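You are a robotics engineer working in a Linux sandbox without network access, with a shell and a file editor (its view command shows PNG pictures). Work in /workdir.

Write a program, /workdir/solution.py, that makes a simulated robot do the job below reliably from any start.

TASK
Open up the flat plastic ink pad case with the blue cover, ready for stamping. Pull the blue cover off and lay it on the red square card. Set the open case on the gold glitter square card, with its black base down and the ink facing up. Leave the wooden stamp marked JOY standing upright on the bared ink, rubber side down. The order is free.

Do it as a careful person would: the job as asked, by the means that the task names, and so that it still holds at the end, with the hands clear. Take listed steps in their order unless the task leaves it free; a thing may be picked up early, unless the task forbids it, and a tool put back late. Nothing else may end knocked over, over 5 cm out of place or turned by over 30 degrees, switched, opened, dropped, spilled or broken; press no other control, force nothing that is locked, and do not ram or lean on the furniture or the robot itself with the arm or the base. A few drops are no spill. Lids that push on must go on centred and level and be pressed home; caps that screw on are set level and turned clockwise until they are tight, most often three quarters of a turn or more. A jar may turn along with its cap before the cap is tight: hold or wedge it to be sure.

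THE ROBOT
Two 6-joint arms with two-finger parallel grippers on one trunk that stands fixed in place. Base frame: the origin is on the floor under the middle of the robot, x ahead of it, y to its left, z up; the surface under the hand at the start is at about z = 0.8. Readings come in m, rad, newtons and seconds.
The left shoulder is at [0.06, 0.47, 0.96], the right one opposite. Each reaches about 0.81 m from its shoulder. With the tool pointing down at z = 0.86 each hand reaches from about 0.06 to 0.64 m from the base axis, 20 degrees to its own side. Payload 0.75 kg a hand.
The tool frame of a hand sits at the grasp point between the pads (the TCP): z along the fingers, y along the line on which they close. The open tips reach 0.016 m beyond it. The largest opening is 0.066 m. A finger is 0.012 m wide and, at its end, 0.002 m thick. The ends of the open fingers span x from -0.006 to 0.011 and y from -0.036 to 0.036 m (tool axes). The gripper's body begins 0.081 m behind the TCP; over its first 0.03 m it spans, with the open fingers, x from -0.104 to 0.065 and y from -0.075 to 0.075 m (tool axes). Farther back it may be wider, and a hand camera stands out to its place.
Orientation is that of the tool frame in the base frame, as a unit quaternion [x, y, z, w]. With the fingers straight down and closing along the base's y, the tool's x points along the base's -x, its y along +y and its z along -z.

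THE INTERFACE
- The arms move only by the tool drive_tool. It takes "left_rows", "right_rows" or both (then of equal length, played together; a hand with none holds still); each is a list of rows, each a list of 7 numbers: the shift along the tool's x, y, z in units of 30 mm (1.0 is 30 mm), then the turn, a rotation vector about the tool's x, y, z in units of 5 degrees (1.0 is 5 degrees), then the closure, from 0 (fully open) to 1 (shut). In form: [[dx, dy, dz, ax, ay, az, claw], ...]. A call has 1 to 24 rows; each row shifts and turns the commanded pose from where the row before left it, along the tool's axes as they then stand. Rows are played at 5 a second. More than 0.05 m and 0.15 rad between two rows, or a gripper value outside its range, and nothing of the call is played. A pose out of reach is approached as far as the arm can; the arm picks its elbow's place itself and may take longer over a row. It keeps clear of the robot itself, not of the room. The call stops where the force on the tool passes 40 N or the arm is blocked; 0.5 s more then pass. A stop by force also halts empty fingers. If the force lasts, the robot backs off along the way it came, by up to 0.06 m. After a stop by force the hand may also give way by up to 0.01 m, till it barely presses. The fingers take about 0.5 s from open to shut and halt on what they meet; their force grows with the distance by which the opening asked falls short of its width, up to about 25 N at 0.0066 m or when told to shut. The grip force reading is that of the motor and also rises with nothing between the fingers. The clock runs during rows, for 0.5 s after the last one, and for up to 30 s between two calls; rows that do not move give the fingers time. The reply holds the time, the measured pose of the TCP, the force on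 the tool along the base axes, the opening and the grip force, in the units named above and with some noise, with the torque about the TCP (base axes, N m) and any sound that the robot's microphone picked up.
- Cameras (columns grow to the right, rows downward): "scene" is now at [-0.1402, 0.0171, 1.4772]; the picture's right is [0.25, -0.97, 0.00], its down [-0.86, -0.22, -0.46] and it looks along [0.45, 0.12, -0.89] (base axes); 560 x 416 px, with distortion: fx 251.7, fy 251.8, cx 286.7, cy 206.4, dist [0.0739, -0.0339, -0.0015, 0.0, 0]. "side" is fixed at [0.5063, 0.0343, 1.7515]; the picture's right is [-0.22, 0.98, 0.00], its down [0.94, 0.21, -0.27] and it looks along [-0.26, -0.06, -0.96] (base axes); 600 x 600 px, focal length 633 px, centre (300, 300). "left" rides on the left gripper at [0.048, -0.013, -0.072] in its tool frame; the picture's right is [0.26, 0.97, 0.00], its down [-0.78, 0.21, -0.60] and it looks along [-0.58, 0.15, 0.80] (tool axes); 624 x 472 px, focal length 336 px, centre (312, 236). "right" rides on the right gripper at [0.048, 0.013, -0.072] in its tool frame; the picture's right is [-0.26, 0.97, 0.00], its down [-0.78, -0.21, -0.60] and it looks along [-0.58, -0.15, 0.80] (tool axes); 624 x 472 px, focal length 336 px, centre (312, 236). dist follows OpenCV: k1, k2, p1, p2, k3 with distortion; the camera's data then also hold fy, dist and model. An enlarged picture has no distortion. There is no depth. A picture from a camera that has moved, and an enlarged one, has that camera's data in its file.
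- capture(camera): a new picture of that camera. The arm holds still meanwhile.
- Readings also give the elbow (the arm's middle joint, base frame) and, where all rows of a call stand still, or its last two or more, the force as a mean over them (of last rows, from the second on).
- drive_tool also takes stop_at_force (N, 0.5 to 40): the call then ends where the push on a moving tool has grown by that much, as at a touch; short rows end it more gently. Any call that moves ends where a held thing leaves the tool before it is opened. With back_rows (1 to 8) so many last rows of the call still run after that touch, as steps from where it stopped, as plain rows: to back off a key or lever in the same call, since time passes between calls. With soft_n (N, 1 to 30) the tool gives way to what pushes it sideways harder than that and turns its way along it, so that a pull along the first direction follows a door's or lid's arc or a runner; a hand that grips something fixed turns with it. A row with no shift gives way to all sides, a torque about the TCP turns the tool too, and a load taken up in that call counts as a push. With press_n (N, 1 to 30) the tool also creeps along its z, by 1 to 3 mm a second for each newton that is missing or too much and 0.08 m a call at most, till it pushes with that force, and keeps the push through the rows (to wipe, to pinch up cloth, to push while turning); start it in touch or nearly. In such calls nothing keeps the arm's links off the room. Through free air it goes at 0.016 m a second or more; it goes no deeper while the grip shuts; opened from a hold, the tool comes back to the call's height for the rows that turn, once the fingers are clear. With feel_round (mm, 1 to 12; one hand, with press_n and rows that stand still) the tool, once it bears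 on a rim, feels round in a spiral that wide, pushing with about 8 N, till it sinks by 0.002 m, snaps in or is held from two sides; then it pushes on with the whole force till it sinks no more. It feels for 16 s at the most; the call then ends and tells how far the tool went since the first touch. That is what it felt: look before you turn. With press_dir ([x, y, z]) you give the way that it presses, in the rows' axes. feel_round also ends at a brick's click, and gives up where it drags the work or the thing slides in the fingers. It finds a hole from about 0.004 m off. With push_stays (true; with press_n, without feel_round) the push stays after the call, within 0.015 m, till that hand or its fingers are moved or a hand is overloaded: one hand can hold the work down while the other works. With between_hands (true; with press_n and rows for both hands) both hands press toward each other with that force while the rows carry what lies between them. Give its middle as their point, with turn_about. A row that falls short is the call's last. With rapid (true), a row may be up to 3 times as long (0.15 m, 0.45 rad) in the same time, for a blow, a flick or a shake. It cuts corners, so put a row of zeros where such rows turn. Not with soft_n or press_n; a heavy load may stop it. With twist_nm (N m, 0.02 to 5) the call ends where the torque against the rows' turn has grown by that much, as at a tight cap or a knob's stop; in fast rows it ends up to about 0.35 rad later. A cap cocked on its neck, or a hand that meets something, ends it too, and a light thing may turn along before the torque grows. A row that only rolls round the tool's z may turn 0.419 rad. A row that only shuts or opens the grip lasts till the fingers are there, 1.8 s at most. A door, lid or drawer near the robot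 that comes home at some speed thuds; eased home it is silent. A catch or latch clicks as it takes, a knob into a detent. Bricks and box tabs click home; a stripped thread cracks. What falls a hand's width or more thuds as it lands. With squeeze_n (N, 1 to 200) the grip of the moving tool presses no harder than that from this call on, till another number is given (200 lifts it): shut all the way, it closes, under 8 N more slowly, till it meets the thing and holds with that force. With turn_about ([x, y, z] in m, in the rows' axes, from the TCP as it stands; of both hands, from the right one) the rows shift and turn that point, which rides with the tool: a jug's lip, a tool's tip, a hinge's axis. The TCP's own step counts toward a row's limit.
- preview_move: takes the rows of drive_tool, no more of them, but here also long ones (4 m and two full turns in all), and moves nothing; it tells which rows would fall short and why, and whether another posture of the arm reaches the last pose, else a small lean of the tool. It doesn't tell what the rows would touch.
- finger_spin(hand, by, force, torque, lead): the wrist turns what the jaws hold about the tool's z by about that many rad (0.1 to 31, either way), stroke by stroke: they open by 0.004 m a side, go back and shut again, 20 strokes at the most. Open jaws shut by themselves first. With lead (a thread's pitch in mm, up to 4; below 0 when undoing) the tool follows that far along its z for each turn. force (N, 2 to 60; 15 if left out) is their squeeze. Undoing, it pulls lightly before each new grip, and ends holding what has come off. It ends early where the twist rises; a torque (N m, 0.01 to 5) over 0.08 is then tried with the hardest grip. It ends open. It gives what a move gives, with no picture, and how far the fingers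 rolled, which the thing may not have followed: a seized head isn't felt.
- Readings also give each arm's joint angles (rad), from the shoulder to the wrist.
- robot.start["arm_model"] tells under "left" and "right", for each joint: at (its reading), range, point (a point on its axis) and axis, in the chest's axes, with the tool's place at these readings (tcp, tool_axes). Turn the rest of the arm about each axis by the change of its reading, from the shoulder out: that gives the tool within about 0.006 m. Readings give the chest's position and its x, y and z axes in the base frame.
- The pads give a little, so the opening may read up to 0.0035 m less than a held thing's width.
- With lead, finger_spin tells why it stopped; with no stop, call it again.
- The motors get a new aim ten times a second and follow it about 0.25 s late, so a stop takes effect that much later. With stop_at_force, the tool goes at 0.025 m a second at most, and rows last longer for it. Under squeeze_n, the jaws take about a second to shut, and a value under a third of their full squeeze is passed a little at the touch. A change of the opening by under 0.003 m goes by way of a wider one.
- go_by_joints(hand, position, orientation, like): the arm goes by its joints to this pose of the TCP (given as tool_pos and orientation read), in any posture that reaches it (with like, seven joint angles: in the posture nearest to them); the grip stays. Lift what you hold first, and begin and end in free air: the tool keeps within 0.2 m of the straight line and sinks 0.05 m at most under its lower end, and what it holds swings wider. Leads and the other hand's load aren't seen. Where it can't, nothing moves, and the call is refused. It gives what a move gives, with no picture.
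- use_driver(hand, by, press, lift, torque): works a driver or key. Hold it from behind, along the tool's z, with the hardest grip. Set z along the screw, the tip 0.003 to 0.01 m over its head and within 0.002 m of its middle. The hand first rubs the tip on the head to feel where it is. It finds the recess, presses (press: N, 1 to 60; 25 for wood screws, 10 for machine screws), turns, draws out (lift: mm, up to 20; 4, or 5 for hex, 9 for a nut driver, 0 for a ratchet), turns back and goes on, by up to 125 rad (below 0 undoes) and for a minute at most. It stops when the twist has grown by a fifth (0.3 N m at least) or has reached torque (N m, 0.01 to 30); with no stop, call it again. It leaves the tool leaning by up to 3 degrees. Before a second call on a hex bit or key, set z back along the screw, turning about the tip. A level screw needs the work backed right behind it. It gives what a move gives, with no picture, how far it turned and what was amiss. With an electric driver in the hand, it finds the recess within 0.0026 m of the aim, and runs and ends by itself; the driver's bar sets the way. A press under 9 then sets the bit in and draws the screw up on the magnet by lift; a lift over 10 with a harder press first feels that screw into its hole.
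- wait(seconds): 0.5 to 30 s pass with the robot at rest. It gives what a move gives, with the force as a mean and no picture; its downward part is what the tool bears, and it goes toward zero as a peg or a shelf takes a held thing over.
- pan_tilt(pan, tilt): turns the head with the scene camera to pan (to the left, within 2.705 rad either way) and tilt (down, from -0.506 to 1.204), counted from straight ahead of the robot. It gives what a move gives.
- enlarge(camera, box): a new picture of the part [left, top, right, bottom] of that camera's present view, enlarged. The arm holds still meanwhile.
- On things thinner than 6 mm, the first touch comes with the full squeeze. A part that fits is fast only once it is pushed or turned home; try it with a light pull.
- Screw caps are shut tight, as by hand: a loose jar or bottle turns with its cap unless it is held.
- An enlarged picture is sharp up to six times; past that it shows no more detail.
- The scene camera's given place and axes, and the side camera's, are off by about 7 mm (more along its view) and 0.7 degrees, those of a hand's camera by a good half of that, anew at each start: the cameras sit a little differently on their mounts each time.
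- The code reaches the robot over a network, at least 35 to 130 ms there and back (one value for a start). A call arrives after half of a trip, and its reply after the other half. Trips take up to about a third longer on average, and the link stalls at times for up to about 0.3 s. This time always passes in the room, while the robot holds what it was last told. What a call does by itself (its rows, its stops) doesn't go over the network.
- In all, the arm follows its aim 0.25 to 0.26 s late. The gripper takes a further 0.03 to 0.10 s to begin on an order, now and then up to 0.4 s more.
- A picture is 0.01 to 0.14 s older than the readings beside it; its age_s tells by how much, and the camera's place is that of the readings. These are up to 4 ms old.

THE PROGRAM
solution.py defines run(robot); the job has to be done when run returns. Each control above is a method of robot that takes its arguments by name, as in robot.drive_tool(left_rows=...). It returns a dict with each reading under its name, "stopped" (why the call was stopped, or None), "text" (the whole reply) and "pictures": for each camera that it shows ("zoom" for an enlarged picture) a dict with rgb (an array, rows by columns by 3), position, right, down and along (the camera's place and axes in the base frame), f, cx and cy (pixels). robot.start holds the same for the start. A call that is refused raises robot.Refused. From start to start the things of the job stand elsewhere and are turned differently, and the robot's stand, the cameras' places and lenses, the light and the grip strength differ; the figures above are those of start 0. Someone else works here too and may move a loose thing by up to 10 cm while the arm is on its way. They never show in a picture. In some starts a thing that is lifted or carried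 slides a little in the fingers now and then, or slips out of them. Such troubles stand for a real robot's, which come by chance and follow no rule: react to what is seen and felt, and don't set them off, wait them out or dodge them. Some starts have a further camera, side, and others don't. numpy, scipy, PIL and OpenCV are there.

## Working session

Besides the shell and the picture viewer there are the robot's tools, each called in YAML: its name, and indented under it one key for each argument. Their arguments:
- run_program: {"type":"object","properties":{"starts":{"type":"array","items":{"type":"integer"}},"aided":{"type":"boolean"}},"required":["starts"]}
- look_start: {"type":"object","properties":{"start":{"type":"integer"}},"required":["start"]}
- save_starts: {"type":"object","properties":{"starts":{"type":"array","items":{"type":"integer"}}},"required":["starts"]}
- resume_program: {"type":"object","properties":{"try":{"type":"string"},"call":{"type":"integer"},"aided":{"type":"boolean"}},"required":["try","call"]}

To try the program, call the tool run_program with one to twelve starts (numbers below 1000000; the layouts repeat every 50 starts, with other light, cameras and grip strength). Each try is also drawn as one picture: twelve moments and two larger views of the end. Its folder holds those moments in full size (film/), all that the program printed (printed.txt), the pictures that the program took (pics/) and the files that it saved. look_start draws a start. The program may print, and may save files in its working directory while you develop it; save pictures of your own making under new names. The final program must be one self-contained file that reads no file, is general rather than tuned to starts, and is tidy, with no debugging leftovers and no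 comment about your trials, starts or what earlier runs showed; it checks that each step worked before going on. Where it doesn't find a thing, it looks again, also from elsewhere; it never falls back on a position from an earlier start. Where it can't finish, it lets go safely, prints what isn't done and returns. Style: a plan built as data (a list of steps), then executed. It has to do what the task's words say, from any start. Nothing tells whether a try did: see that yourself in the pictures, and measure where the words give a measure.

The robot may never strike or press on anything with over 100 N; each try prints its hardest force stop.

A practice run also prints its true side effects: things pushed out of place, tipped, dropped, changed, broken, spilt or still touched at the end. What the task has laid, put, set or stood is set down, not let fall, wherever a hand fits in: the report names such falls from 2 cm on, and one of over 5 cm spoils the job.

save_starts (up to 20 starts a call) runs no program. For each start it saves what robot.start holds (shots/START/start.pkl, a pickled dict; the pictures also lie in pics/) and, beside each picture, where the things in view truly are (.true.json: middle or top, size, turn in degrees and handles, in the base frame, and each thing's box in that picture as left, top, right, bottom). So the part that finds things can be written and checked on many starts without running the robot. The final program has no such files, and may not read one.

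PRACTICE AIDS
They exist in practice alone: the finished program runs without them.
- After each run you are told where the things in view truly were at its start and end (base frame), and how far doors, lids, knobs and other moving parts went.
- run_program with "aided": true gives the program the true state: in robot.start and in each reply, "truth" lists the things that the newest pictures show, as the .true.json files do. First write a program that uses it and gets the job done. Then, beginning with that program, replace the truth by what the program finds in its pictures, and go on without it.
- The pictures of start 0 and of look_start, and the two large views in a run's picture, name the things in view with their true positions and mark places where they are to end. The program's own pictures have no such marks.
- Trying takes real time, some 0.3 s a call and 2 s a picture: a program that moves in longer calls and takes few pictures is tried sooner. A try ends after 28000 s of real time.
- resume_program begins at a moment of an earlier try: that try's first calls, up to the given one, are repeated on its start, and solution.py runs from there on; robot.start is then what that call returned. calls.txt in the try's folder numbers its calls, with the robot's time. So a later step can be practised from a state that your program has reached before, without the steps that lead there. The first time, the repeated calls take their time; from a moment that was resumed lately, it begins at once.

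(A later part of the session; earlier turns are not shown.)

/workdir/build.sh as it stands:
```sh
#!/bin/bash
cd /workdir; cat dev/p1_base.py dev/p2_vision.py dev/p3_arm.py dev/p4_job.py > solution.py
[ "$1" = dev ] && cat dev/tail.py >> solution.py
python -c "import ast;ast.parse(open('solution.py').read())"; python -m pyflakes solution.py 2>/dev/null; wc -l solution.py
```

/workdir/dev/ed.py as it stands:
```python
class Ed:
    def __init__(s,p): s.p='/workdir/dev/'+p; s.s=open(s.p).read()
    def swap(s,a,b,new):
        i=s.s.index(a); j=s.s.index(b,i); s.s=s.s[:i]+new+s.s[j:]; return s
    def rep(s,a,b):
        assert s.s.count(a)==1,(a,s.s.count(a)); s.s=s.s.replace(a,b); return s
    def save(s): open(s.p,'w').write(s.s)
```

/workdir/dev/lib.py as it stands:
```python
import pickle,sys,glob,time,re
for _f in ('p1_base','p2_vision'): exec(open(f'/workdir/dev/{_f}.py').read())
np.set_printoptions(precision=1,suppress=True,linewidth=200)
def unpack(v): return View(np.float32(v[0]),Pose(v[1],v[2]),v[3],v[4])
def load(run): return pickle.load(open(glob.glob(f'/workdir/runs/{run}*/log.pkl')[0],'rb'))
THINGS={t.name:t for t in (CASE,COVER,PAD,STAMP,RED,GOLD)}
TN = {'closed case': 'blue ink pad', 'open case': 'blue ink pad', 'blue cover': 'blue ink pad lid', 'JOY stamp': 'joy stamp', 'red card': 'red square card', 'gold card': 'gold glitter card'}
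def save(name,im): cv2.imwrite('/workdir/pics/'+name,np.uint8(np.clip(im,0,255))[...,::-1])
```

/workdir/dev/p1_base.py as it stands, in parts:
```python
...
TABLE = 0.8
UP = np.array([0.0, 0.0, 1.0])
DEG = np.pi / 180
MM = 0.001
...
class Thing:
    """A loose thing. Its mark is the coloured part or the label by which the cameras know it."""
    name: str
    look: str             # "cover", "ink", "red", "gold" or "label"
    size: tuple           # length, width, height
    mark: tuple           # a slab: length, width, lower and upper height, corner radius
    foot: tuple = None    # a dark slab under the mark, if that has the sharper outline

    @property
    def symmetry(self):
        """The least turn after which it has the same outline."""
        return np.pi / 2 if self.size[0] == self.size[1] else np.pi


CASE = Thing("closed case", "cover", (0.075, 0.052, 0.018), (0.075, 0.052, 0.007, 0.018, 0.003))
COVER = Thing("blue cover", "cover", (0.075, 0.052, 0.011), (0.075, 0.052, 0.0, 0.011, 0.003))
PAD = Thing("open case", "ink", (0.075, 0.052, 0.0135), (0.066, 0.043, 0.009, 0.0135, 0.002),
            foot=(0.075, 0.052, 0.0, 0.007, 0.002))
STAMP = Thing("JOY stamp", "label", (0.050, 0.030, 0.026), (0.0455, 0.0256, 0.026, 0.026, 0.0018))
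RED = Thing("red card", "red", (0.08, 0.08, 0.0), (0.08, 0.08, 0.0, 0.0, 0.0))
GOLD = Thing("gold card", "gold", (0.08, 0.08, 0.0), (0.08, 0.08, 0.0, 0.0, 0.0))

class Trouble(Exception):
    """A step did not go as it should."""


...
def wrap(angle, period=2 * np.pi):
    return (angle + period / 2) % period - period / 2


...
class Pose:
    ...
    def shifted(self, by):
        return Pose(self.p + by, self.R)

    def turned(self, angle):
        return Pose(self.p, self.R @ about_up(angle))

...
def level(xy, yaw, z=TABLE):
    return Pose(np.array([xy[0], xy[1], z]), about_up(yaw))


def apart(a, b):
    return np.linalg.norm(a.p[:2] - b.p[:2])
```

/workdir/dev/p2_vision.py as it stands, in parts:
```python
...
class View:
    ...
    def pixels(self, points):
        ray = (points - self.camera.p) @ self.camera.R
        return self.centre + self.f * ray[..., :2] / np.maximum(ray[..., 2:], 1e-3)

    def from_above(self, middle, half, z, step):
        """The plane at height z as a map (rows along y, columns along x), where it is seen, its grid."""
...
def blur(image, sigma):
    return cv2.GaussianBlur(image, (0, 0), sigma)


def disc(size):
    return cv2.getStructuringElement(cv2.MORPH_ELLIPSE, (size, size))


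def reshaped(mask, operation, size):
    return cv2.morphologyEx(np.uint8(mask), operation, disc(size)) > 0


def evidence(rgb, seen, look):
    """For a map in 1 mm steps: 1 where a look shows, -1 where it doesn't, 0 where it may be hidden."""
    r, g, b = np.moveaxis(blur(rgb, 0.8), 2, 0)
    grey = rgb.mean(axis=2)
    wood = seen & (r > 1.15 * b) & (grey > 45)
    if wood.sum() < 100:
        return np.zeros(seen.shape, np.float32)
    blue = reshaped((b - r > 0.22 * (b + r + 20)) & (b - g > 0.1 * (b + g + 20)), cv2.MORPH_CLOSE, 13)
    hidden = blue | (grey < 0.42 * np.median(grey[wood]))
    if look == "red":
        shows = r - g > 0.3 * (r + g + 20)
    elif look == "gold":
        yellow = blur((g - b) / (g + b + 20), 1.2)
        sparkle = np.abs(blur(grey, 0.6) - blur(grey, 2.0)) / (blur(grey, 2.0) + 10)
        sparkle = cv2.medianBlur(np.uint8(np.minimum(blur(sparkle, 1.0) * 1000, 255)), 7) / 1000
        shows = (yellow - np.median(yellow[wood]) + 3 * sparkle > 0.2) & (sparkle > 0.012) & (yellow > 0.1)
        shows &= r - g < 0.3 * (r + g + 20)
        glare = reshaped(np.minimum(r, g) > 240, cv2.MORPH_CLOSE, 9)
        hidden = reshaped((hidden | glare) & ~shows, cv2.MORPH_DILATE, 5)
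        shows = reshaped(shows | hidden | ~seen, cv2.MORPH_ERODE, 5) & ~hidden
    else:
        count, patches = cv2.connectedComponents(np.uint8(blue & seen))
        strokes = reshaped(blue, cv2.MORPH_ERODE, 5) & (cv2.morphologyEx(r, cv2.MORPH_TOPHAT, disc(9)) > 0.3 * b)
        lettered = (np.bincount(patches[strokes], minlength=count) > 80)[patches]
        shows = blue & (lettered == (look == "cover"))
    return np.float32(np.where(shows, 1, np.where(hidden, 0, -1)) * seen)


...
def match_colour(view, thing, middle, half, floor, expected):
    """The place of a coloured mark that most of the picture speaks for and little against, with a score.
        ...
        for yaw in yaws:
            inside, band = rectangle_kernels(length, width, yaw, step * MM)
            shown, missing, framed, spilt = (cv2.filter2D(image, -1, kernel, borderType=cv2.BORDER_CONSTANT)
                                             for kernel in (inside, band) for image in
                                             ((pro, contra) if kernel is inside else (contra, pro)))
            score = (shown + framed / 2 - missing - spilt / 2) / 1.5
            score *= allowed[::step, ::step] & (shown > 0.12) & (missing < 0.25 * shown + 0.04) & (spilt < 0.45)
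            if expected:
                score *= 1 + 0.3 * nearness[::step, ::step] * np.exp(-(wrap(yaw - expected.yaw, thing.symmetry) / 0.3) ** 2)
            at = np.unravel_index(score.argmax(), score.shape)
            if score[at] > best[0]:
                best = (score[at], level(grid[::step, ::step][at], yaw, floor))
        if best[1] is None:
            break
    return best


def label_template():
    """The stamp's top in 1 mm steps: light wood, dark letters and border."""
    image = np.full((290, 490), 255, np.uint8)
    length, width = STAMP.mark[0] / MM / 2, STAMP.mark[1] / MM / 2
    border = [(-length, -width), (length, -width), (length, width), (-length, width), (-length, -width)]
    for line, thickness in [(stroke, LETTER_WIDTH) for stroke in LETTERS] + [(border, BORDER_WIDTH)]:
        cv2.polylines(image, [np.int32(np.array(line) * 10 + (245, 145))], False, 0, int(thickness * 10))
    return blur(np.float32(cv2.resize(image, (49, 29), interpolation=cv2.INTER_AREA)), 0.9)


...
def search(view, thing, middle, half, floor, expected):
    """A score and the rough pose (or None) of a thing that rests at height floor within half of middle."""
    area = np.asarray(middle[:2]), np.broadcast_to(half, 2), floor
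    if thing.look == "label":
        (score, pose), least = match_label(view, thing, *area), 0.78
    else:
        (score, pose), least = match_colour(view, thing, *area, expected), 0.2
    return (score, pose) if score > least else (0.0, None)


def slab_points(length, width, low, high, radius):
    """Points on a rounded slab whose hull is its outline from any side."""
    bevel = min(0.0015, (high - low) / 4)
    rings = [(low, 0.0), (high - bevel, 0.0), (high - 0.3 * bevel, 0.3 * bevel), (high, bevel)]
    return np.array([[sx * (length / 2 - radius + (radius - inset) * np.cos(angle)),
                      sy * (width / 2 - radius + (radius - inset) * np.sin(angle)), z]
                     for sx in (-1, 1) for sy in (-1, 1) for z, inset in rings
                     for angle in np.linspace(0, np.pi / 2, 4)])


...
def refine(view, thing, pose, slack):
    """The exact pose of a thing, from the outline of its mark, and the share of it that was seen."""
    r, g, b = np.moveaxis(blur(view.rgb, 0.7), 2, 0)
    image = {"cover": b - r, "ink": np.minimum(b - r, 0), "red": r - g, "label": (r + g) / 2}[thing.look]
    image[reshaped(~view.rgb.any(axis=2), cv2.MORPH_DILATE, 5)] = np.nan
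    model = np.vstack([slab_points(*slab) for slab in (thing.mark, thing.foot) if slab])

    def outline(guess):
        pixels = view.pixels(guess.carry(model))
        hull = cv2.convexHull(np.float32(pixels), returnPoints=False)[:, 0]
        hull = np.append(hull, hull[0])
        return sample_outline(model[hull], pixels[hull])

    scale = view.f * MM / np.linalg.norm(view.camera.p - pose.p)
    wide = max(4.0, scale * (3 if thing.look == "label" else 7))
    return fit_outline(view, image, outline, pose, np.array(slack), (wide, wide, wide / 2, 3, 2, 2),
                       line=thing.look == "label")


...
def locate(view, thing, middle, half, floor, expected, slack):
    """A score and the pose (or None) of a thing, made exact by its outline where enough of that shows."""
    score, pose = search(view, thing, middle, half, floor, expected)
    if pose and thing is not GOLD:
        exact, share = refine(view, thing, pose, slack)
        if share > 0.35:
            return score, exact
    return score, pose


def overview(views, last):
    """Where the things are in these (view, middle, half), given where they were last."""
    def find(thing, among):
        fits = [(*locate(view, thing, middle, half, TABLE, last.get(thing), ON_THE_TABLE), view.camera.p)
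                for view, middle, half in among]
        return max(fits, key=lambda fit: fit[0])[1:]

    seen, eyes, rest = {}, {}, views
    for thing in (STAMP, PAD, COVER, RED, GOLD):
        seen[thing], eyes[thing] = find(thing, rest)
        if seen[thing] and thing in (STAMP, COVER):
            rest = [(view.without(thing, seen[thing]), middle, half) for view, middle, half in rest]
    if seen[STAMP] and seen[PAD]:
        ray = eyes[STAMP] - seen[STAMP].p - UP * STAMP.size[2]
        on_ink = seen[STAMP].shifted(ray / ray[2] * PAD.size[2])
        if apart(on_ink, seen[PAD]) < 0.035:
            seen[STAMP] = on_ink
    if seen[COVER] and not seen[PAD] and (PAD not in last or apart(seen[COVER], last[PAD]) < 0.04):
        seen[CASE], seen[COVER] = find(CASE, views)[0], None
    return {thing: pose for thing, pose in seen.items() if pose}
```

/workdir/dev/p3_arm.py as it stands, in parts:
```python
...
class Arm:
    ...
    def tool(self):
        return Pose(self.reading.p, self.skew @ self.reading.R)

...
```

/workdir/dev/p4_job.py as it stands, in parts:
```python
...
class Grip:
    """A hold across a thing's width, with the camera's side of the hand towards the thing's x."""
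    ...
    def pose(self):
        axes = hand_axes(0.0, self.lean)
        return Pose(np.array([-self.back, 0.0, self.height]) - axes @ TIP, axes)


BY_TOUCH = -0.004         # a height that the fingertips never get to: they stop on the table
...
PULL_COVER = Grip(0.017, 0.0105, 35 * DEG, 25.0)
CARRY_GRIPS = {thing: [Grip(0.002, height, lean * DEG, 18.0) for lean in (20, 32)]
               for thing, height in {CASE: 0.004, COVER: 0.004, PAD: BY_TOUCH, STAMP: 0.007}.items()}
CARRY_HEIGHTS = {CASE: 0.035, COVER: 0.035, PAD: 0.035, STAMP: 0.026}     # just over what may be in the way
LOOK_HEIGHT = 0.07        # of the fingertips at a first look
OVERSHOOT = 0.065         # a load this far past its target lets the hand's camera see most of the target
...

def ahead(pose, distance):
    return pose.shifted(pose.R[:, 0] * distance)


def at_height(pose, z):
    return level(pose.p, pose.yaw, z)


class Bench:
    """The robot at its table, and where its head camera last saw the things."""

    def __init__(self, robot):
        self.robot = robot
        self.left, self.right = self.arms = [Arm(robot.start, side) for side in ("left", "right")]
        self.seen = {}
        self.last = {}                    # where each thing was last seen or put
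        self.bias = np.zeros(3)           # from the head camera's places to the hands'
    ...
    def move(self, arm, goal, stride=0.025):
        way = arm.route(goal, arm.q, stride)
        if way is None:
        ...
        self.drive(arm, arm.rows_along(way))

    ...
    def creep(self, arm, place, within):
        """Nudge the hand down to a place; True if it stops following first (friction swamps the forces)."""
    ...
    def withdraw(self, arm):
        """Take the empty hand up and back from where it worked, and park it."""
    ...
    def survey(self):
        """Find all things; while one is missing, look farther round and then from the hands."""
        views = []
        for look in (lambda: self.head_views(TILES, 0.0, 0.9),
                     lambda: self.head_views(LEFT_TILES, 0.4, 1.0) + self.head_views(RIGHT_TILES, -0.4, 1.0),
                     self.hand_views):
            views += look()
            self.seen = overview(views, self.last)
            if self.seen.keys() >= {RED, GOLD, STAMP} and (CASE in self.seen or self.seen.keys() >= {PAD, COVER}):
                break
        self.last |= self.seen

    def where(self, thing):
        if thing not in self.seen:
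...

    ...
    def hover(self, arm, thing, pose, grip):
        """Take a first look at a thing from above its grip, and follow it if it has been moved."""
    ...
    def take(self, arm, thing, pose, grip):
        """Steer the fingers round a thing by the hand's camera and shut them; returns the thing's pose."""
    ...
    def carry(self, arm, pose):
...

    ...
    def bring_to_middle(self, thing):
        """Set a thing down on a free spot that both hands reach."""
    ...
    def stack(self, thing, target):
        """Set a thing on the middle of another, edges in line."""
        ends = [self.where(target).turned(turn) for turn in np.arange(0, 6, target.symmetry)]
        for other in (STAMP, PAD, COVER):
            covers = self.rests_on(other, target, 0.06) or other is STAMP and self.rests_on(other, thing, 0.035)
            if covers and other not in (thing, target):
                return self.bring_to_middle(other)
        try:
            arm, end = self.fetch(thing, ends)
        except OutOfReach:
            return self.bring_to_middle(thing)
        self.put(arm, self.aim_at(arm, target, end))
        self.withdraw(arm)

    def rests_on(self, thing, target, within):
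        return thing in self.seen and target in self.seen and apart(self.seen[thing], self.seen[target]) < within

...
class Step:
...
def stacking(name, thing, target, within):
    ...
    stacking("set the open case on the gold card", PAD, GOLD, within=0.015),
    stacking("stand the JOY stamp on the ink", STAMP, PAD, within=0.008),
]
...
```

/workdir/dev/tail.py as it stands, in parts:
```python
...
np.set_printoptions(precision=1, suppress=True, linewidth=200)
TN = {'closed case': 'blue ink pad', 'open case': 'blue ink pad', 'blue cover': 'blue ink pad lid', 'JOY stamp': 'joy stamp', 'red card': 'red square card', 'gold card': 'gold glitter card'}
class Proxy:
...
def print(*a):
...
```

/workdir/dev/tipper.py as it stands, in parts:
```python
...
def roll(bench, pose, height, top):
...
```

View /workdir/pics/m.png

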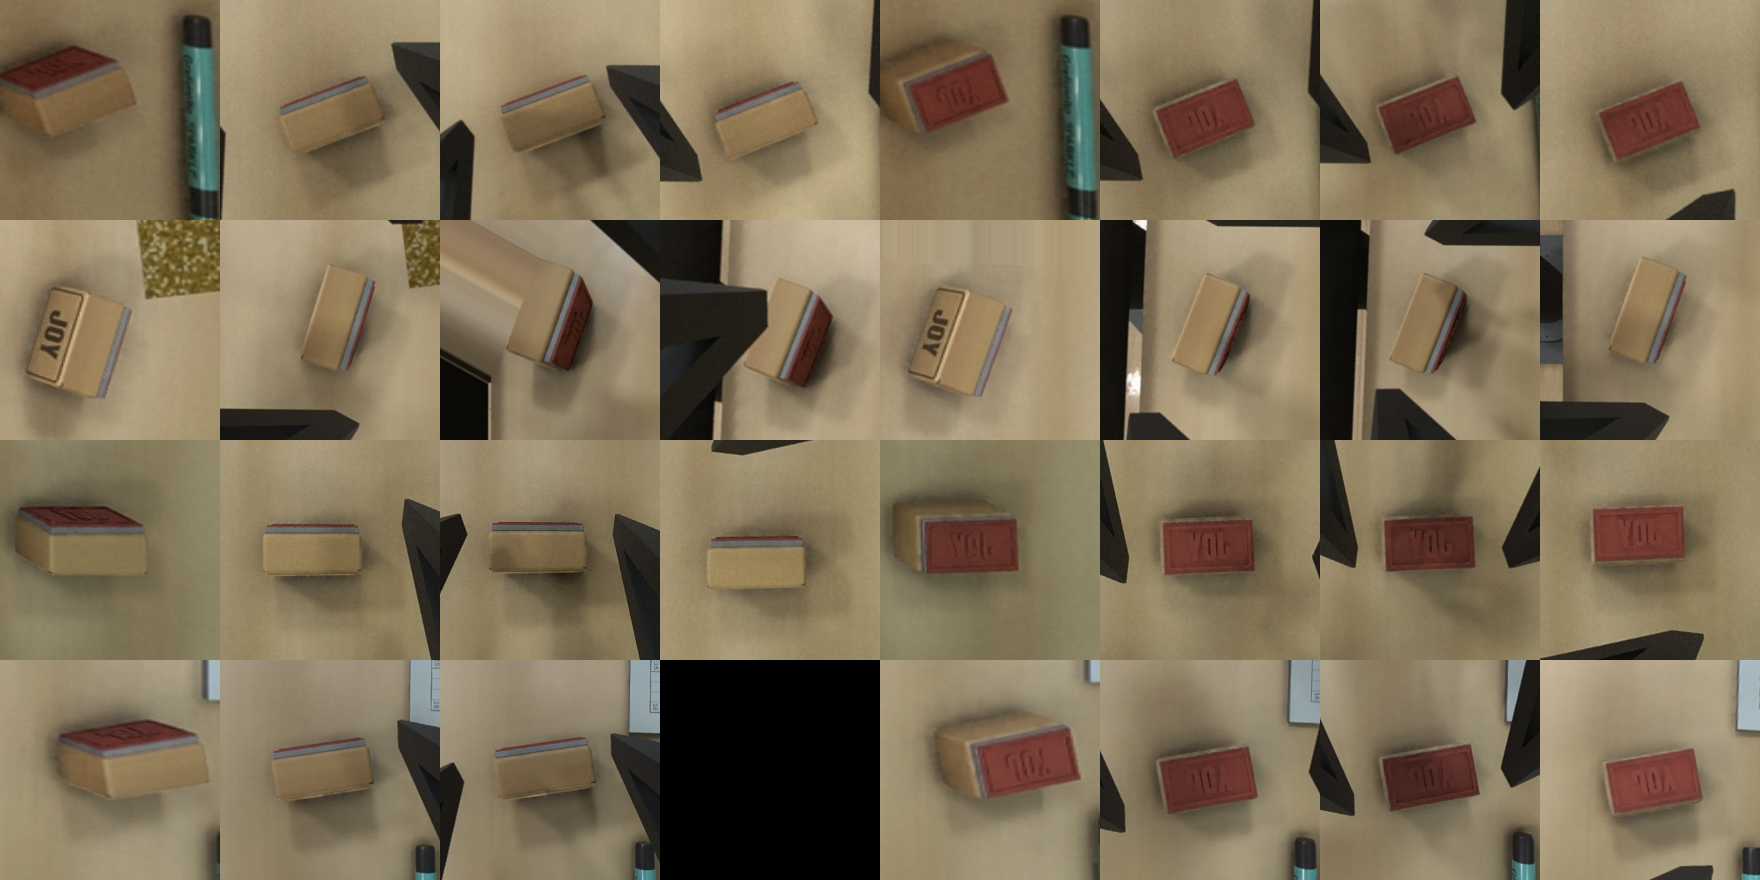

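```bash
cd /workdir && python - <<'E'
import sys; sys.path.insert(0,'dev')
from ed import Ed
e=Ed('p1_base.py')
e.rep('''    look: str             # "cover", "ink", "red", "gold" or "label"''','''    look: str             # "cover", "ink", "red", "gold", "label" or "foam"''')
e.rep('''

class Trouble(Exception):''','''
# The stamp once it has fallen over. A quarter roll towards x brings it nearer to standing.
ON_SIDE = Thing("stamp on its side", "foam", (0.026, 0.050, 0.030), (0.0035, 0.048, 0.029, 0.029, 0.0))
ON_BACK = Thing("stamp on its back", "red", (0.030, 0.050, 0.026), (0.028, 0.048, 0.0255, 0.0255, 0.0))
STAMPS = (STAMP, ON_SIDE, ON_BACK)


class Trouble(Exception):''')
e.rep('''def apart(a, b):''','''def ahead(pose, distance):
    return pose.shifted(pose.R[:, 0] * distance)


def at_height(pose, z):
    return level(pose.p, pose.yaw, z)


def apart(a, b):''')
e.save()
e=Ed('p4_job.py')
e.swap('def ahead(pose, distance):','class Bench:','')
e.save()
e=Ed('p2_vision.py')
e.rep('''    elif look == "gold":''','''    elif look == "foam":
        shows = (cv2.morphologyEx((b - r) / (b + r + 20), cv2.MORPH_TOPHAT, disc(9)) > 0.07) & ~hidden
    elif look == "gold":''')
e.rep('''def label_template():''','''def match_foam(view, thing, middle, half, floor, expected):
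    """A stamp on its side, by the grey stripe of its foam. The rubber is on the stripe's redder side."""
    def redness(pose):
        line = np.linspace((0.0028, -0.02, thing.mark[3]), (0.0028, 0.02, thing.mark[3]), 40)
        column, row = view.pixels(pose.carry(line)).T
        r, g = (map_coordinates(view.rgb[..., channel], [row, column], order=1).mean() for channel in (0, 1))
        return (r - g) / (r + g + 20)

    score, stripe = match_colour(view, thing, middle, half, floor, expected)
    if stripe: print('   foam', round(score,2), round(redness(stripe),3), round(redness(stripe.turned(np.pi)),3))
    return score, stripe and ahead(max(stripe, stripe.turned(np.pi), key=redness), -0.009)


def label_template():''')
e.save()
E
cat > dev/fall.py <<'E'
import sys; sys.path.insert(0,'/workdir/dev')
from lib import *
import builtins
buf=[]
import lib; lib.print=lambda *a: buf.append(a[2:])
def test(v,m,h,c,yaw,tag):
    out=tag
    for th,fn in ((ON_SIDE,match_foam),(ON_BACK,match_colour)):
        buf.clear()
        s,p=fn(v,th,np.array(m),np.broadcast_to(h,2),TABLE,None)
        out+=' | %s %.2f'%(th.look,s)
        if p: out+=' off %s dyaw %.0f %s'%((p.p[:2]-c[:2])*1000,wrap(p.yaw-yaw,2*np.pi if th is ON_SIDE else np.pi)/DEG,' '.join('%.2f'%x for x in buf[0]) if buf else '')
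    builtins.print(out)
for s in (0,2,4,5):
    for e in load(f'018_start{s}'):
        if e[0]!='shot': continue
        for v,m,h in e[3]: test(unpack(v),m,h,np.array(e[4]['joy stamp']['centre']),e[1][1],f'{s} {e[1][0]} {e[2]}')
e=[e for e in load('017_start15') if e[0]=='head' and len(e[2])>=11][0]
for v,m,h in e[2]: test(unpack(v),m,h,np.array([0.385,-0.16]),-94*DEG,'15 side head')
E
python dev/fall.py
```

```text
0 side head | foam 0.81 off [-16.9   5.5] dyaw 0 0.25 0.09 | red 0.00
0 side head | foam 0.00 | red 0.00
0 side hand | foam 0.44 off [ 83.6 -74.8] dyaw 78 -0.17 -0.15 | red 0.00
0 side hand | foam 0.26 off [ 78.5 -52.5] dyaw 80 -0.07 -0.04 | red 0.00
0 side hand | foam 0.45 off [ 59.  -78.5] dyaw -94 -0.15 -0.17 | red 0.00
0 back head | foam 0.00 | red 0.00
0 back head | foam 0.00 | red 0.00
0 back hand | foam 0.44 off [ 58.1 -77.7] dyaw -93 -0.14 -0.16 | red 0.00
0 back hand | foam 0.76 off [ 70.6 -13. ] dyaw 77 -0.21 -0.18 | red 0.00
0 back hand | foam 0.00 | red 0.00
2 side head | foam 0.00 | red 0.00
2 side head | foam 0.00 | red 0.63 off [-29. 311.] dyaw -50 
2 side hand | foam 0.24 off [51.9 61.7] dyaw -158 0.04 0.05 | red 0.00
2 side hand | foam 0.77 off [-2.6  7.9] dyaw -2 0.08 0.31 | red 0.00
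2 side hand | foam 0.76 off [ 5.6 -1.7] dyaw -5 0.08 0.29 | red 0.00
2 side hand | foam 0.21 off [113.9  15.6] dyaw -165 0.05 0.03 | red 0.00
2 back head | foam 0.00 | red 0.00
2 back head | foam 0.00 | red 0.63 off [ 30. 271.] dyaw -47 
2 back hand | foam 0.78 off [0.6 3.3] dyaw -2 0.09 0.28 | red 0.00
2 back hand | foam 0.77 off [-1.4  2.3] dyaw -2 0.09 0.31 | red 0.00
2 back hand | foam 0.00 | red 0.00
4 side head | foam 0.79 off [-9.2  1. ] dyaw -1 0.25 0.05 | red 0.00
4 side head | foam 0.00 | red 0.65 off [-55. 416.] dyaw 73 
4 side hand | foam 0.00 | red 0.00
4 side hand | foam 0.00 | red 0.00
4 side hand | foam 0.00 | red 0.00
4 side hand | foam 0.00 | red 0.00
4 back head | foam 0.00 | red 0.00
4 back head | foam 0.00 | red 0.65 off [-62. 415.] dyaw 71 
4 back hand | foam 0.00 | red 0.00
4 back hand | foam 0.00 | red 0.00
4 back hand | foam 0.00 | red 0.00
4 back hand | foam 0.00 | red 0.00
5 side head | foam 0.86 off [17.3  2.1] dyaw -2 0.22 0.06 | red 0.00
5 side head | foam 0.00 | red 0.63 off [-86. 406.] dyaw -65 
5 side hand | foam 0.48 off [ 56.8 -99.8] dyaw 86 -0.20 -0.19 | red 0.00
5 side hand | foam 0.62 off [ 54.8 -65.2] dyaw 83 -0.20 -0.14 | red 0.00
5 back head | foam 0.00 | red 0.00
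5 back head | foam 0.00 | red 0.65 off [-84. 415.] dyaw -68 
5 back hand | foam 0.00 | red 0.00
5 back hand | foam 0.38 off [49.8 17.9] dyaw 82 0.01 0.03 | red 0.00
5 back hand | foam 0.00 | red 0.00
15 side head | foam 0.00 | red 0.00
15 side head | foam 0.00 | red 0.34 off [-55. 359.] dyaw -49 
15 side head | foam 0.00 | red 0.48 off [-54. 373.] dyaw 42 
15 side head | foam 0.00 | red 0.47 off [-58. 376.] dyaw 42 
15 side head | foam 0.00 | red 0.00
15 side head | foam 0.00 | red 0.25 off [-10. 356.] dyaw 42 
15 side head | foam 0.00 | red 0.00
15 side head | foam 0.70 off [-5.4  3. ] dyaw 0 0.06 0.11 | red 0.00
15 side head | foam 0.00 | red 0.00
15 side head | foam 0.00 | red 0.00
15 side head | foam 0.35 off [ 279.6 -163.4] dyaw -13 -0.12 -0.05 | red 0.00
```

```bash
cd /workdir && cat > dev/fall2.py <<'E'
import sys; sys.path.insert(0,'/workdir/dev')
from lib import *
items=[]
for s in (0,2,4,5):
    seen_=set()
    for e in load(f'018_start{s}'):
        if e[0]!='shot' or (e[1][0],e[2]) in seen_ or (s==2 and e[1][0]=='back'): continue
        seen_.add((e[1][0],e[2])); items.append((unpack(e[3][0][0]),np.array(e[4]['joy stamp']['centre'])))
e=[e for e in load('017_start15') if e[0]=='head' and len(e[2])>=11][0]
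items.append((unpack(e[2][0][0]),np.array([0.385,-0.16])))
cols=[]
for v,c in items:
    rgb,seen,grid=v.from_above(c[:2],(0.04,0.04),0.829,MM); rgb=rgb[:80,:80]
    r,g,b=np.moveaxis(blur(rgb,0.8),2,0)
    cool=(b-r)/(b+r+20); red=(r-g)/(r+g+20); yel=(b-g)/(b+g+20)
    G=lambda a: np.dstack([a]*3)
    th=cv2.morphologyEx(cool,cv2.MORPH_TOPHAT,disc(9))
    cols.append(np.vstack([rgb,G((cool+0.4)*500),G(th*1250),G(red*600),G(evidence(rgb,seen[:80,:80],'foam')*127+127)]))
    print('%.2f %.2f'%(np.percentile(th,99),np.percentile(red,97)),end=' | ')
save('m.png',cv2.resize(np.float32(np.hstack(cols)),None,fx=1.6,fy=1.6,interpolation=cv2.INTER_NEAREST))
E
python dev/fall2.py
```

```text
0.20 0.32 | 0.15 0.10 | 0.21 0.32 | 0.01 0.29 | 0.10 0.10 | 0.19 0.10 | 0.17 0.26 | 0.17 0.08 | 0.12 0.28 | 0.01 0.29 | 0.19 0.27 | 0.15 0.09 | 0.12 0.29 | 0.01 0.29 | 0.13 0.10 | 
```

View /workdir/pics/m.png

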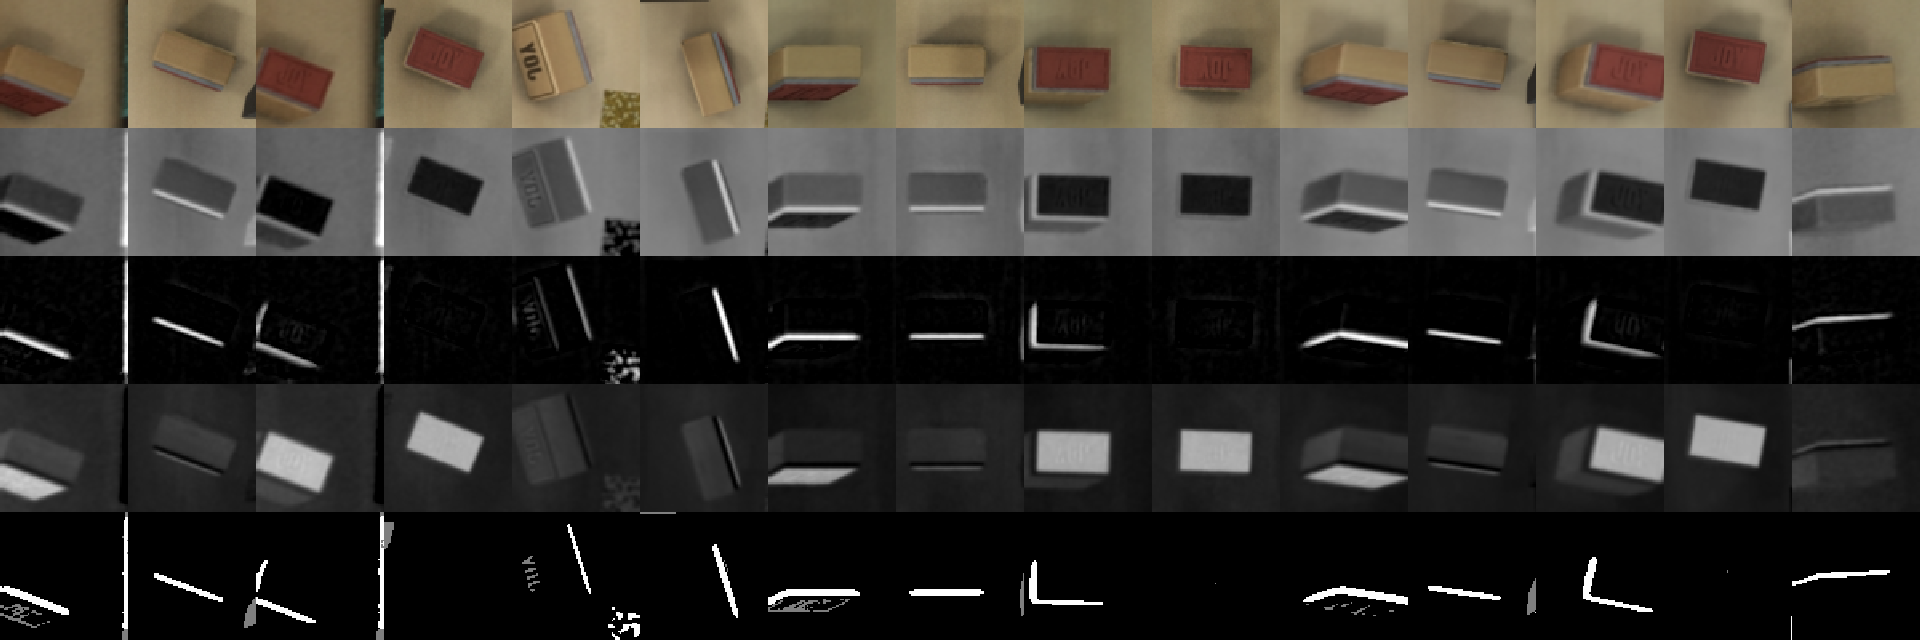

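```bash
cd /workdir && python - <<'E'
import sys; sys.path.insert(0,'dev')
from ed import Ed
e=Ed('p1_base.py')
e.rep('"label" or "foam"','"label", "foam" or "rubber"')
e.rep("(0.0035, 0.048, 0.029, 0.029, 0.0)","(0.006, 0.051, 0.029, 0.029, 0.0)")
e.rep('"stamp on its back", "red"','"stamp on its back", "rubber"')
e.save()
e=Ed('p2_vision.py')
e.swap('''    elif look == "foam":''','''    elif look == "gold":''','''    elif look == "rubber":
        shows = pink > 0.08
    elif look == "foam":
        stripe = cv2.morphologyEx((b - r) / (b + r + 20), cv2.MORPH_TOPHAT, disc(9)) > 0.05
        shows = reshaped(stripe & reshaped(pink > 0.02, cv2.MORPH_DILATE, 7) & ~hidden, cv2.MORPH_DILATE, 5)
''')
e.rep('''    if look == "red":''','''    pink = pinkness(r, g, b) - np.median(pinkness(r, g, b)[wood])
    if look == "red":''')
e.rep('''def evidence(rgb, seen, look):''','''def pinkness(r, g, b):
    """High on the stamp's rubber, and alike on its wood and the table."""
    return (r - 2 * g + b) / (r + 2 * g + b + 40)


def evidence(rgb, seen, look):''')
e.swap('''def match_foam(''','def label_template','''def match_foam(view, thing, middle, half, floor):
    """A stamp on its side, by the grey stripe of foam between its wood and its rubber."""
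    def rubber_ahead(pose):
        line = np.linspace((0.0028, -0.02, thing.mark[3]), (0.0028, 0.02, thing.mark[3]), 40)
        column, row = view.pixels(pose.carry(line)).T
        return pinkness(*(map_coordinates(view.rgb[..., c], [row, column], order=1) for c in range(3))).mean()

    score, stripe = match_colour(view, thing, middle, half, floor, None)
    if stripe: print('   foam', round(score,2), round(rubber_ahead(stripe),3), round(rubber_ahead(stripe.turned(np.pi)),3))
    return score, stripe and ahead(max(stripe, stripe.turned(np.pi), key=rubber_ahead), -0.009)


''')
e.save()
E
sed -i 's/s,p=fn(v,th,np.array(m),np.broadcast_to(h,2),TABLE,None)/s,p=fn(v,th,np.array(m),np.broadcast_to(h,2),TABLE,*([None] if th is ON_BACK else []))/' dev/fall.py; python dev/fall.py
```

```text
0 side head | foam 0.81 off [-15.9   5.5] dyaw 0 0.10 -0.01 | rubber 0.00
0 side head | foam 0.32 off [ -2.1 367.6] dyaw -157 0.04 0.04 | rubber 0.00
0 side hand | foam 0.91 off [-0.2 -1.5] dyaw 0 0.00 -0.02 | rubber 0.00
0 side hand | foam 0.92 off [-0.2 -1.5] dyaw 0 0.03 -0.02 | rubber 0.00
0 side hand | foam 0.89 off [-3.1 -4.5] dyaw 1 0.09 -0.01 | rubber 0.00
0 back head | foam 0.84 off [-28.2  28.4] dyaw -179 -0.01 0.14 | rubber 0.78 off [-15.   7.] dyaw 1 
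0 back head | foam 0.30 off [ -3.1 367.6] dyaw -157 0.04 0.04 | rubber 0.00
0 back hand | foam 0.00 | rubber 0.77 off [-2.3 -4.1] dyaw 1 
0 back hand | foam 0.21 off [ 70.7 -73.4] dyaw 68 -0.03 -0.03 | rubber 0.74 off [-1.3 -3.1] dyaw 1 
0 back hand | foam 0.00 | rubber 0.79 off [-0.3 -5.1] dyaw 1 
2 side head | foam 0.90 off [-7.6 -8.4] dyaw 0 -0.02 0.00 | rubber 0.00
2 side head | foam 0.89 off [-7.6 -9.4] dyaw 0 -0.02 -0.00 | rubber 0.64 off [-30. 310.] dyaw -50 
2 side hand | foam 0.91 off [4.4 4.7] dyaw -1 -0.03 0.07 | rubber 0.00
2 side hand | foam 0.82 off [-2.6  7.9] dyaw -2 -0.03 0.15 | rubber 0.00
2 side hand | foam 0.80 off [ 5.6 -0.7] dyaw -5 -0.03 0.12 | rubber 0.00
2 side hand | foam 0.75 off [5.6 1.4] dyaw -6 -0.03 0.12 | rubber 0.00
2 back head | foam 0.92 off [-7.5 -7.9] dyaw -0 -0.02 -0.00 | rubber 0.00
2 back head | foam 0.91 off [-7.5 -7.9] dyaw -0 -0.02 -0.00 | rubber 0.64 off [ 29. 270.] dyaw -47 
2 back hand | foam 0.85 off [0.6 2.3] dyaw -2 -0.03 0.15 | rubber 0.00
2 back hand | foam 0.82 off [-1.4  2.3] dyaw -2 -0.03 0.15 | rubber 0.00
2 back hand | foam 0.91 off [-0.5  9. ] dyaw -0 -0.03 0.07 | rubber 0.00
4 side head | foam 0.82 off [-7.8  1. ] dyaw 1 0.12 -0.04 | rubber 0.00
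4 side head | foam 0.23 off [ 55.6 283. ] dyaw 4 0.05 0.03 | rubber 0.65 off [-102.  429.] dyaw 73 
4 side hand | foam 0.92 off [-9.4  0.3] dyaw -1 0.09 -0.03 | rubber 0.00
4 side hand | foam 0.93 off [-6.4  1.3] dyaw -1 0.09 -0.03 | rubber 0.00
4 side hand | foam 0.92 off [-6.1 -5.7] dyaw 1 0.10 -0.03 | rubber 0.00
4 side hand | foam 0.92 off [-0.1  1.3] dyaw 1 0.14 -0.03 | rubber 0.00
4 back head | foam 0.88 off [-14.3  25. ] dyaw -0 -0.03 0.12 | rubber 0.85 off [-8.  1.] dyaw 0 
4 back head | foam 0.00 | rubber 0.65 off [-109.  428.] dyaw 71 
4 back hand | foam 0.23 off [84.2 83.9] dyaw 71 -0.02 -0.02 | rubber 0.83 off [-0.2  1.3] dyaw 0 
4 back hand | foam 0.00 | rubber 0.81 off [-0.2  2.3] dyaw 0 
4 back hand | foam 0.00 | rubber 0.84 off [-5.2  8.3] dyaw 0 
4 back hand | foam 0.00 | rubber 0.79 off [-10.2   0.3] dyaw 0 
5 side head | foam 0.82 off [21.7  2.2] dyaw 1 0.08 -0.02 | rubber 0.00
5 side head | foam 0.00 | rubber 0.61 off [-74. 401.] dyaw 23 
5 side hand | foam 0.91 off [-3.9  1.4] dyaw -2 0.02 -0.02 | rubber 0.00
5 side hand | foam 0.91 off [-2.9  1.4] dyaw -2 0.06 -0.01 | rubber 0.00
5 back head | foam 0.88 off [ 9.1 25.8] dyaw -180 -0.02 0.13 | rubber 0.90 off [21.  3.] dyaw 0 
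5 back head | foam 0.00 | rubber 0.61 off [-73. 410.] dyaw 21 
5 back hand | foam 0.00 | rubber 0.84 off [-1.2 -5.7] dyaw -2 
5 back hand | foam 0.20 off [62.4 31.2] dyaw 26 -0.01 -0.02 | rubber 0.82 off [ 0.8 -3.7] dyaw -2 
5 back hand | foam 0.00 | rubber 0.79 off [ 1.8 -5.7] dyaw -2 
15 side head | foam 0.90 off [-3.4  7. ] dyaw 0 -0.03 0.03 | rubber 0.00
15 side head | foam 0.16 off [ -5.6 363.7] dyaw 35 0.05 0.05 | rubber 0.65 off [-56. 359.] dyaw -48 
15 side head | foam 0.24 off [  9.9 387.8] dyaw -46 0.04 0.05 | rubber 0.66 off [-55. 373.] dyaw 42 
15 side head | foam 0.26 off [  3.9 390.8] dyaw -46 0.04 0.05 | rubber 0.68 off [-60. 376.] dyaw 43 
15 side head | foam 0.34 off [ 44.  774.4] dyaw 98 0.06 0.06 | rubber 0.00
15 side head | foam 0.00 | rubber 0.46 off [ -7. 357.] dyaw 41 
15 side head | foam 0.38 off [ 44.  774.5] dyaw 97 0.06 0.06 | rubber 0.00
15 side head | foam 0.91 off [-4.4  3. ] dyaw 0 -0.03 0.02 | rubber 0.42 off [-36. 128.] dyaw -78 
15 side head | foam 0.00 | rubber 0.00
15 side head | foam 0.91 off [-4.4  3. ] dyaw 0 -0.03 0.04 | rubber 0.00
15 side head | foam 0.22 off [ 194.4 -397.6] dyaw 111 -0.01 -0.03 | rubber 0.00
```

```bash
cd /workdir && python - <<'E'
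import sys; sys.path.insert(0,'dev')
from ed import Ed
e=Ed('p1_base.py')
e.rep("(0.028, 0.048, 0.0255, 0.0255, 0.0)","(0.0265, 0.0465, 0.0255, 0.0255, 0.0)")
e.save()
e=Ed('p2_vision.py')
e.rep('''    if stripe: print('   foam', round(score,2), round(rubber_ahead(stripe),3), round(rubber_ahead(stripe.turned(np.pi)),3))
''','')
e.swap('''    if thing.look == "label":
        (score, pose), least''','def slab_points','''    match, least = {"label": (match_label, 0.78), "foam": (match_foam, 0.6),
                    "rubber": (match_colour, 0.76)}.get(thing.look, (match_colour, 0.2))
    score, pose = match(view, thing, *area, expected) if match is match_colour else match(view, thing, *area)
    return (score, pose) if score > least else (0.0, None)


''')
e.rep('''    image = {"cover": b - r, "ink": np.minimum(b - r, 0), "red": r - g, "label": (r + g) / 2}[thing.look]
''','''    image = {"cover": b - r, "ink": np.minimum(b - r, 0), "red": r - g, "label": (r + g) / 2}.get(thing.look)
    if image is None:
        return pose, 0.0
''')
e.rep("    if pose and thing is not GOLD:\n","    if pose:\n")
e.rep('''                score *= 1 + 0.3 * nearness[::step, ::step] * np.exp(-(wrap(yaw - expected.yaw, thing.symmetry) / 0.3) ** 2)
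''','''                alignment = np.exp(-(wrap(yaw - expected.yaw, thing.symmetry) / 0.3) ** 2)
                score *= 1 + 0.3 * alignment * nearness[::step, ::step]
''')
e.swap('''    if seen[STAMP] and seen[PAD]:''','''    if seen[COVER] and not seen[PAD]''','''    if not seen[STAMP] and STAMP in last:
        near = [(view, middle, half) for view, middle, half in views if apart(level(middle, 0), last[STAMP]) < 0.35]
        for thing in (ON_SIDE, ON_BACK):
            seen[thing], eyes[thing] = find(thing, near)
        # Seen aslant the two look alike, but on its back the foam lies nearer than the rubber.
        if seen[ON_SIDE] and seen[ON_BACK]:
            rubber_first = seen[ON_SIDE].R[:, 0] @ (eyes[ON_SIDE] - seen[ON_SIDE].p) > 0
            seen[ON_BACK if rubber_first else ON_SIDE] = None
    for stamp in STAMPS:
        if seen.get(stamp) and seen[PAD]:
            ray = eyes[stamp] - seen[stamp].p - UP * stamp.size[2]
            on_ink = seen[stamp].shifted(ray / ray[2] * PAD.size[2])
            if apart(on_ink, seen[PAD]) < 0.035:
                seen[stamp] = on_ink
''')
e.rep("        return max(fits, key=lambda fit: fit[0])[1:]","        return max(fits, key=lambda fit: fit[0], default=(0.0, None, None))[1:]")
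e.save()
e=Ed('p4_job.py')
e.swap('CARRY_GRIPS = ','LOOK_HEIGHT','''BEFORE_ROLL, AFTER_ROLL = Grip(0.003, 0.012, 38 * DEG, 14.0), Grip(0.0, 0.033, -38 * DEG, 14.0)
GRIP_HEIGHTS = {CASE: 0.004, COVER: 0.004, PAD: BY_TOUCH} | dict.fromkeys(STAMPS, 0.007)
CARRY_GRIPS = {thing: [Grip(0.002, height, lean * DEG, 18.0) for lean in (20, 32)]
               for thing, height in GRIP_HEIGHTS.items()}
# Loads are carried just over what may be in their way.
CARRY_HEIGHTS = dict.fromkeys((CASE, COVER, PAD), 0.035) | dict.fromkeys(STAMPS, 0.026)
''')
e.rep('''            if self.seen.keys() >= {RED, GOLD, STAMP} and (CASE in self.seen or self.seen.keys() >= {PAD, COVER}):
''','''            found = self.seen.keys()
            if found >= {RED, GOLD} and found & set(STAMPS) and (CASE in found or found >= {PAD, COVER}):
''')
e.rep('''        for other in (STAMP, PAD, COVER):
            covers = self.rests_on(other, target, 0.06) or other is STAMP and self.rests_on(other, thing, 0.035)''','''        for other in (*STAMPS, PAD, COVER):
            covers = self.rests_on(other, target, 0.06) or other in STAMPS and self.rests_on(other, thing, 0.035)''')
e.rep('''    def rests_on(self''','''    def stand_up(self):
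        """Grip a fallen stamp by its ends and give it a quarter roll."""
        thing = ON_SIDE if ON_SIDE in self.seen else ON_BACK
        start = self.where(thing)
        options = [(arm.strain([start @ BEFORE_ROLL.pose, start.turned(turn) @ AFTER_ROLL.pose]) + 0.2 * abs(turn),
                    arm, turn) for arm, turn in product(self.arms, np.arange(-180, 180, 30) * DEG)]
        strain, arm, turn = min(options, key=lambda option: option[0])
        if strain == np.inf:
            return self.bring_to_middle(thing)
        pose = self.take(arm, thing, self.hover(arm, thing, start, BEFORE_ROLL), BEFORE_ROLL)
        self.move(arm, arm.tool.shifted(UP * 0.023), 0.012)
        self.move(arm, pose.turned(turn) @ AFTER_ROLL.pose, 0.015)
        self.creep(arm, arm.tool.p - UP * 0.045, MM)
        self.withdraw(arm)

    def rests_on(self''')
e.rep('''    stacking("stand the JOY''','''    Step("stand the stamp up if it has fallen over",
         Bench.stand_up, lambda bench: not bench.seen.keys() & {ON_SIDE, ON_BACK}),
    stacking("stand the JOY''')
e.save()
E
sed -i "s/'JOY stamp': 'joy stamp',/'JOY stamp': 'joy stamp', 'stamp on its side': 'joy stamp', 'stamp on its back': 'joy stamp',/" dev/tail.py dev/lib.py; sed -i 's/(CASE,COVER,PAD,STAMP,RED,GOLD)/(CASE,COVER,PAD,STAMP,RED,GOLD,ON_SIDE,ON_BACK)/' dev/lib.py
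python dev/fall.py | grep -o "^.\{12\}\|rubber 0.[1-9].*" | paste -sd' ' | sed 's/ \([0-9]* [sb]\)/\n\1/g' | grep rubber; ./build.sh dev; sed -n '200,216p' runs/017_start15/calls.txt | cut -c1-120
```

```text
0 back head  rubber 0.87 off [-14.   7.] dyaw 1 
0 back hand  rubber 0.87 off [-2.3 -4.1] dyaw 2 
0 back hand  rubber 0.84 off [-1.3 -3.1] dyaw 2 
0 back hand  rubber 0.89 off [-0.3 -5.1] dyaw 1 
2 side head  rubber 0.64 off [-30. 309.] dyaw -49 
2 back head  rubber 0.64 off [ 29. 269.] dyaw -46 
4 side head  rubber 0.65 off [-103.  429.] dyaw 74 
4 back head  rubber 0.95 off [-8.  1.] dyaw 0 
4 back head  rubber 0.65 off [-110.  428.] dyaw 72 
4 back hand  rubber 0.92 off [-0.2  1.3] dyaw 0 
4 back hand  rubber 0.90 off [-0.2  2.3] dyaw 0 
4 back hand  rubber 0.93 off [-5.2  8.3] dyaw 0 
4 back hand  rubber 0.89 off [-10.2   0.3] dyaw 0 
5 side head  rubber 0.63 off [-86. 403.] dyaw -65 
5 back head  rubber 0.95 off [21.  3.] dyaw 0 
5 back head  rubber 0.63 off [-85. 412.] dyaw -67 
5 back hand  rubber 0.93 off [-1.2 -5.7] dyaw -2 
5 back hand  rubber 0.91 off [ 0.8 -3.7] dyaw -1 
5 back hand  rubber 0.88 off [ 1.8 -5.7] dyaw -2 
15 side head rubber 0.66 off [-57. 359.] dyaw -48 
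15 side head rubber 0.67 off [-56. 373.] dyaw 42 
15 side head rubber 0.68 off [-61. 376.] dyaw 43 
15 side head rubber 0.47 off [ -6. 357.] dyaw 41 
15 side head rubber 0.43 off [-35. 128.] dyaw -77 
1113 solution.py
200 291.3 s drive_tool
201 291.3 s capture
202 293.1 s drive_tool
203 294.3 s drive_tool
204 294.3 s capture
205 295.4 s drive_tool
206 297.0 s drive_tool
207 298.5 s drive_tool
208 303.9 s drive_tool
209 308.1 s drive_tool
210 309.1 s pan_tilt
211 309.2 s capture
212 309.2 s enlarge
213 309.3 s enlarge
214 309.4 s enlarge
215 318.1 s pan_tilt
216 318.2 s capture
```

```bash
cd /workdir && python - <<'E'
import sys; sys.path.insert(0,'dev')
from ed import Ed
e=Ed('p2_vision.py')
e.rep('''    if not seen[STAMP] and STAMP in last:
        near = [(view, middle, half) for view, middle, half in views if apart(level(middle, 0), last[STAMP]) < 0.35]
''','''    if not seen[STAMP]:
        near = [(view, middle, half) for view, middle, half in views
                if STAMP not in last or apart(level(middle, 0), last[STAMP]) < 0.35]
''')
e.save()
E
./build.sh dev; tail -2 runs/018_start0/calls.txt runs/018_start2/calls.txt
```

```text
1114 solution.pytail: option used in invalid context -- 2
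```

resume_program:
  try: "017_start15"
  call: 209
  aided: true

```text
start 15: the program ran to its end; ended at 428 s after 94 calls; force stops 0; side effects: none; picture: runs/019_start15/film.png
truly, at the start (base frame, m): blue ink pad middle [0.42, 0.07, 0.807], turned -90.0 degrees; red square card middle [0.374, 0.21, 0.8], turned -142.0 degrees; gold glitter card middle [0.357, -0.046, 0.8], turned 103.0 degrees; joy stamp middle [0.387, -0.207, 0.813], turned 9.0 degrees; blue ink pad lid middle [0.42, 0.07, 0.812], turned -90.0 degrees; small acrylic block middle [0.562, 0.042, 0.809], turned -75.0 degrees; teal sparkle pen middle [0.477, -0.315, 0.806], turned 92.0 degrees; medium silver snowflake middle [0.577, 0.052, 0.804], turned -88.0 degrees; silver sparkle pen middle [0.514, -0.318, 0.806], turned 95.0 degrees; teal pen cap middle [0.479, -0.37, 0.806], turned 92.0 degrees; large acrylic block middle [0.505, 0.325, 0.806], turned -82.0 degrees; glue nozzle middle [0.617, 0.062, 0.816], turned -5.0 degrees; fine-tip glue bottle middle [0.614, 0.022, 0.816], turned -5.0 degrees; small silver snowflake middle [0.619, 0.083, 0.804], turned -67.0 degrees; gold sparkle pen middle [0.551, -0.322, 0.806], turned 98.0 degrees; silver pen cap middle [0.519, -0.374, 0.806], turned 95.0 degrees
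truly, at the end (base frame, m): blue ink pad middle [0.362, -0.048, 0.807], turned -81.0 degrees; red square card middle [0.374, 0.21, 0.8], turned -142.0 degrees; gold glitter card middle [0.355, -0.046, 0.8], turned 103.0 degrees; joy stamp middle [0.367, -0.047, 0.827], turned -82.0 degrees; teal sparkle pen middle [0.477, -0.315, 0.806], turned 92.0 degrees; teal pen cap middle [0.479, -0.37, 0.806], turned 92.0 degrees; large acrylic block middle [0.507, 0.325, 0.806], turned -82.0 degrees; blue ink pad lid middle [0.376, 0.208, 0.806], turned -142.0 degrees; silver sparkle pen middle [0.514, -0.318, 0.806], turned 95.0 degrees; silver pen cap middle [0.519, -0.374, 0.806], turned 95.0 degrees; gold sparkle pen middle [0.551, -0.322, 0.806], turned 98.0 degrees; gold pen cap middle [0.558, -0.377, 0.806], turned 98.0 degrees; white background card middle [0.52, 0.45, 0.8], turned -94.0 degrees; medium snowflake die middle [0.495, -0.475, 0.8], turned -90.0 degrees; wax picker middle [0.585, -0.297, 0.804], turned -3.0 degrees; red stopper pin middle [0.548, -0.195, 0.802], turned -165.0 degrees
Step: stand the stamp up if it has fallen over
Step: stand the JOY stamp on the ink
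All done.
RESULT blue ink pad lid [ 2. -2.  6.] yaw 0 tilt 0
RESULT blue ink pad [ 7. -2.  7.] yaw -4 tilt 0
RESULT joy stamp [ 5.  1. 20.] yaw -1 tilt 0
```

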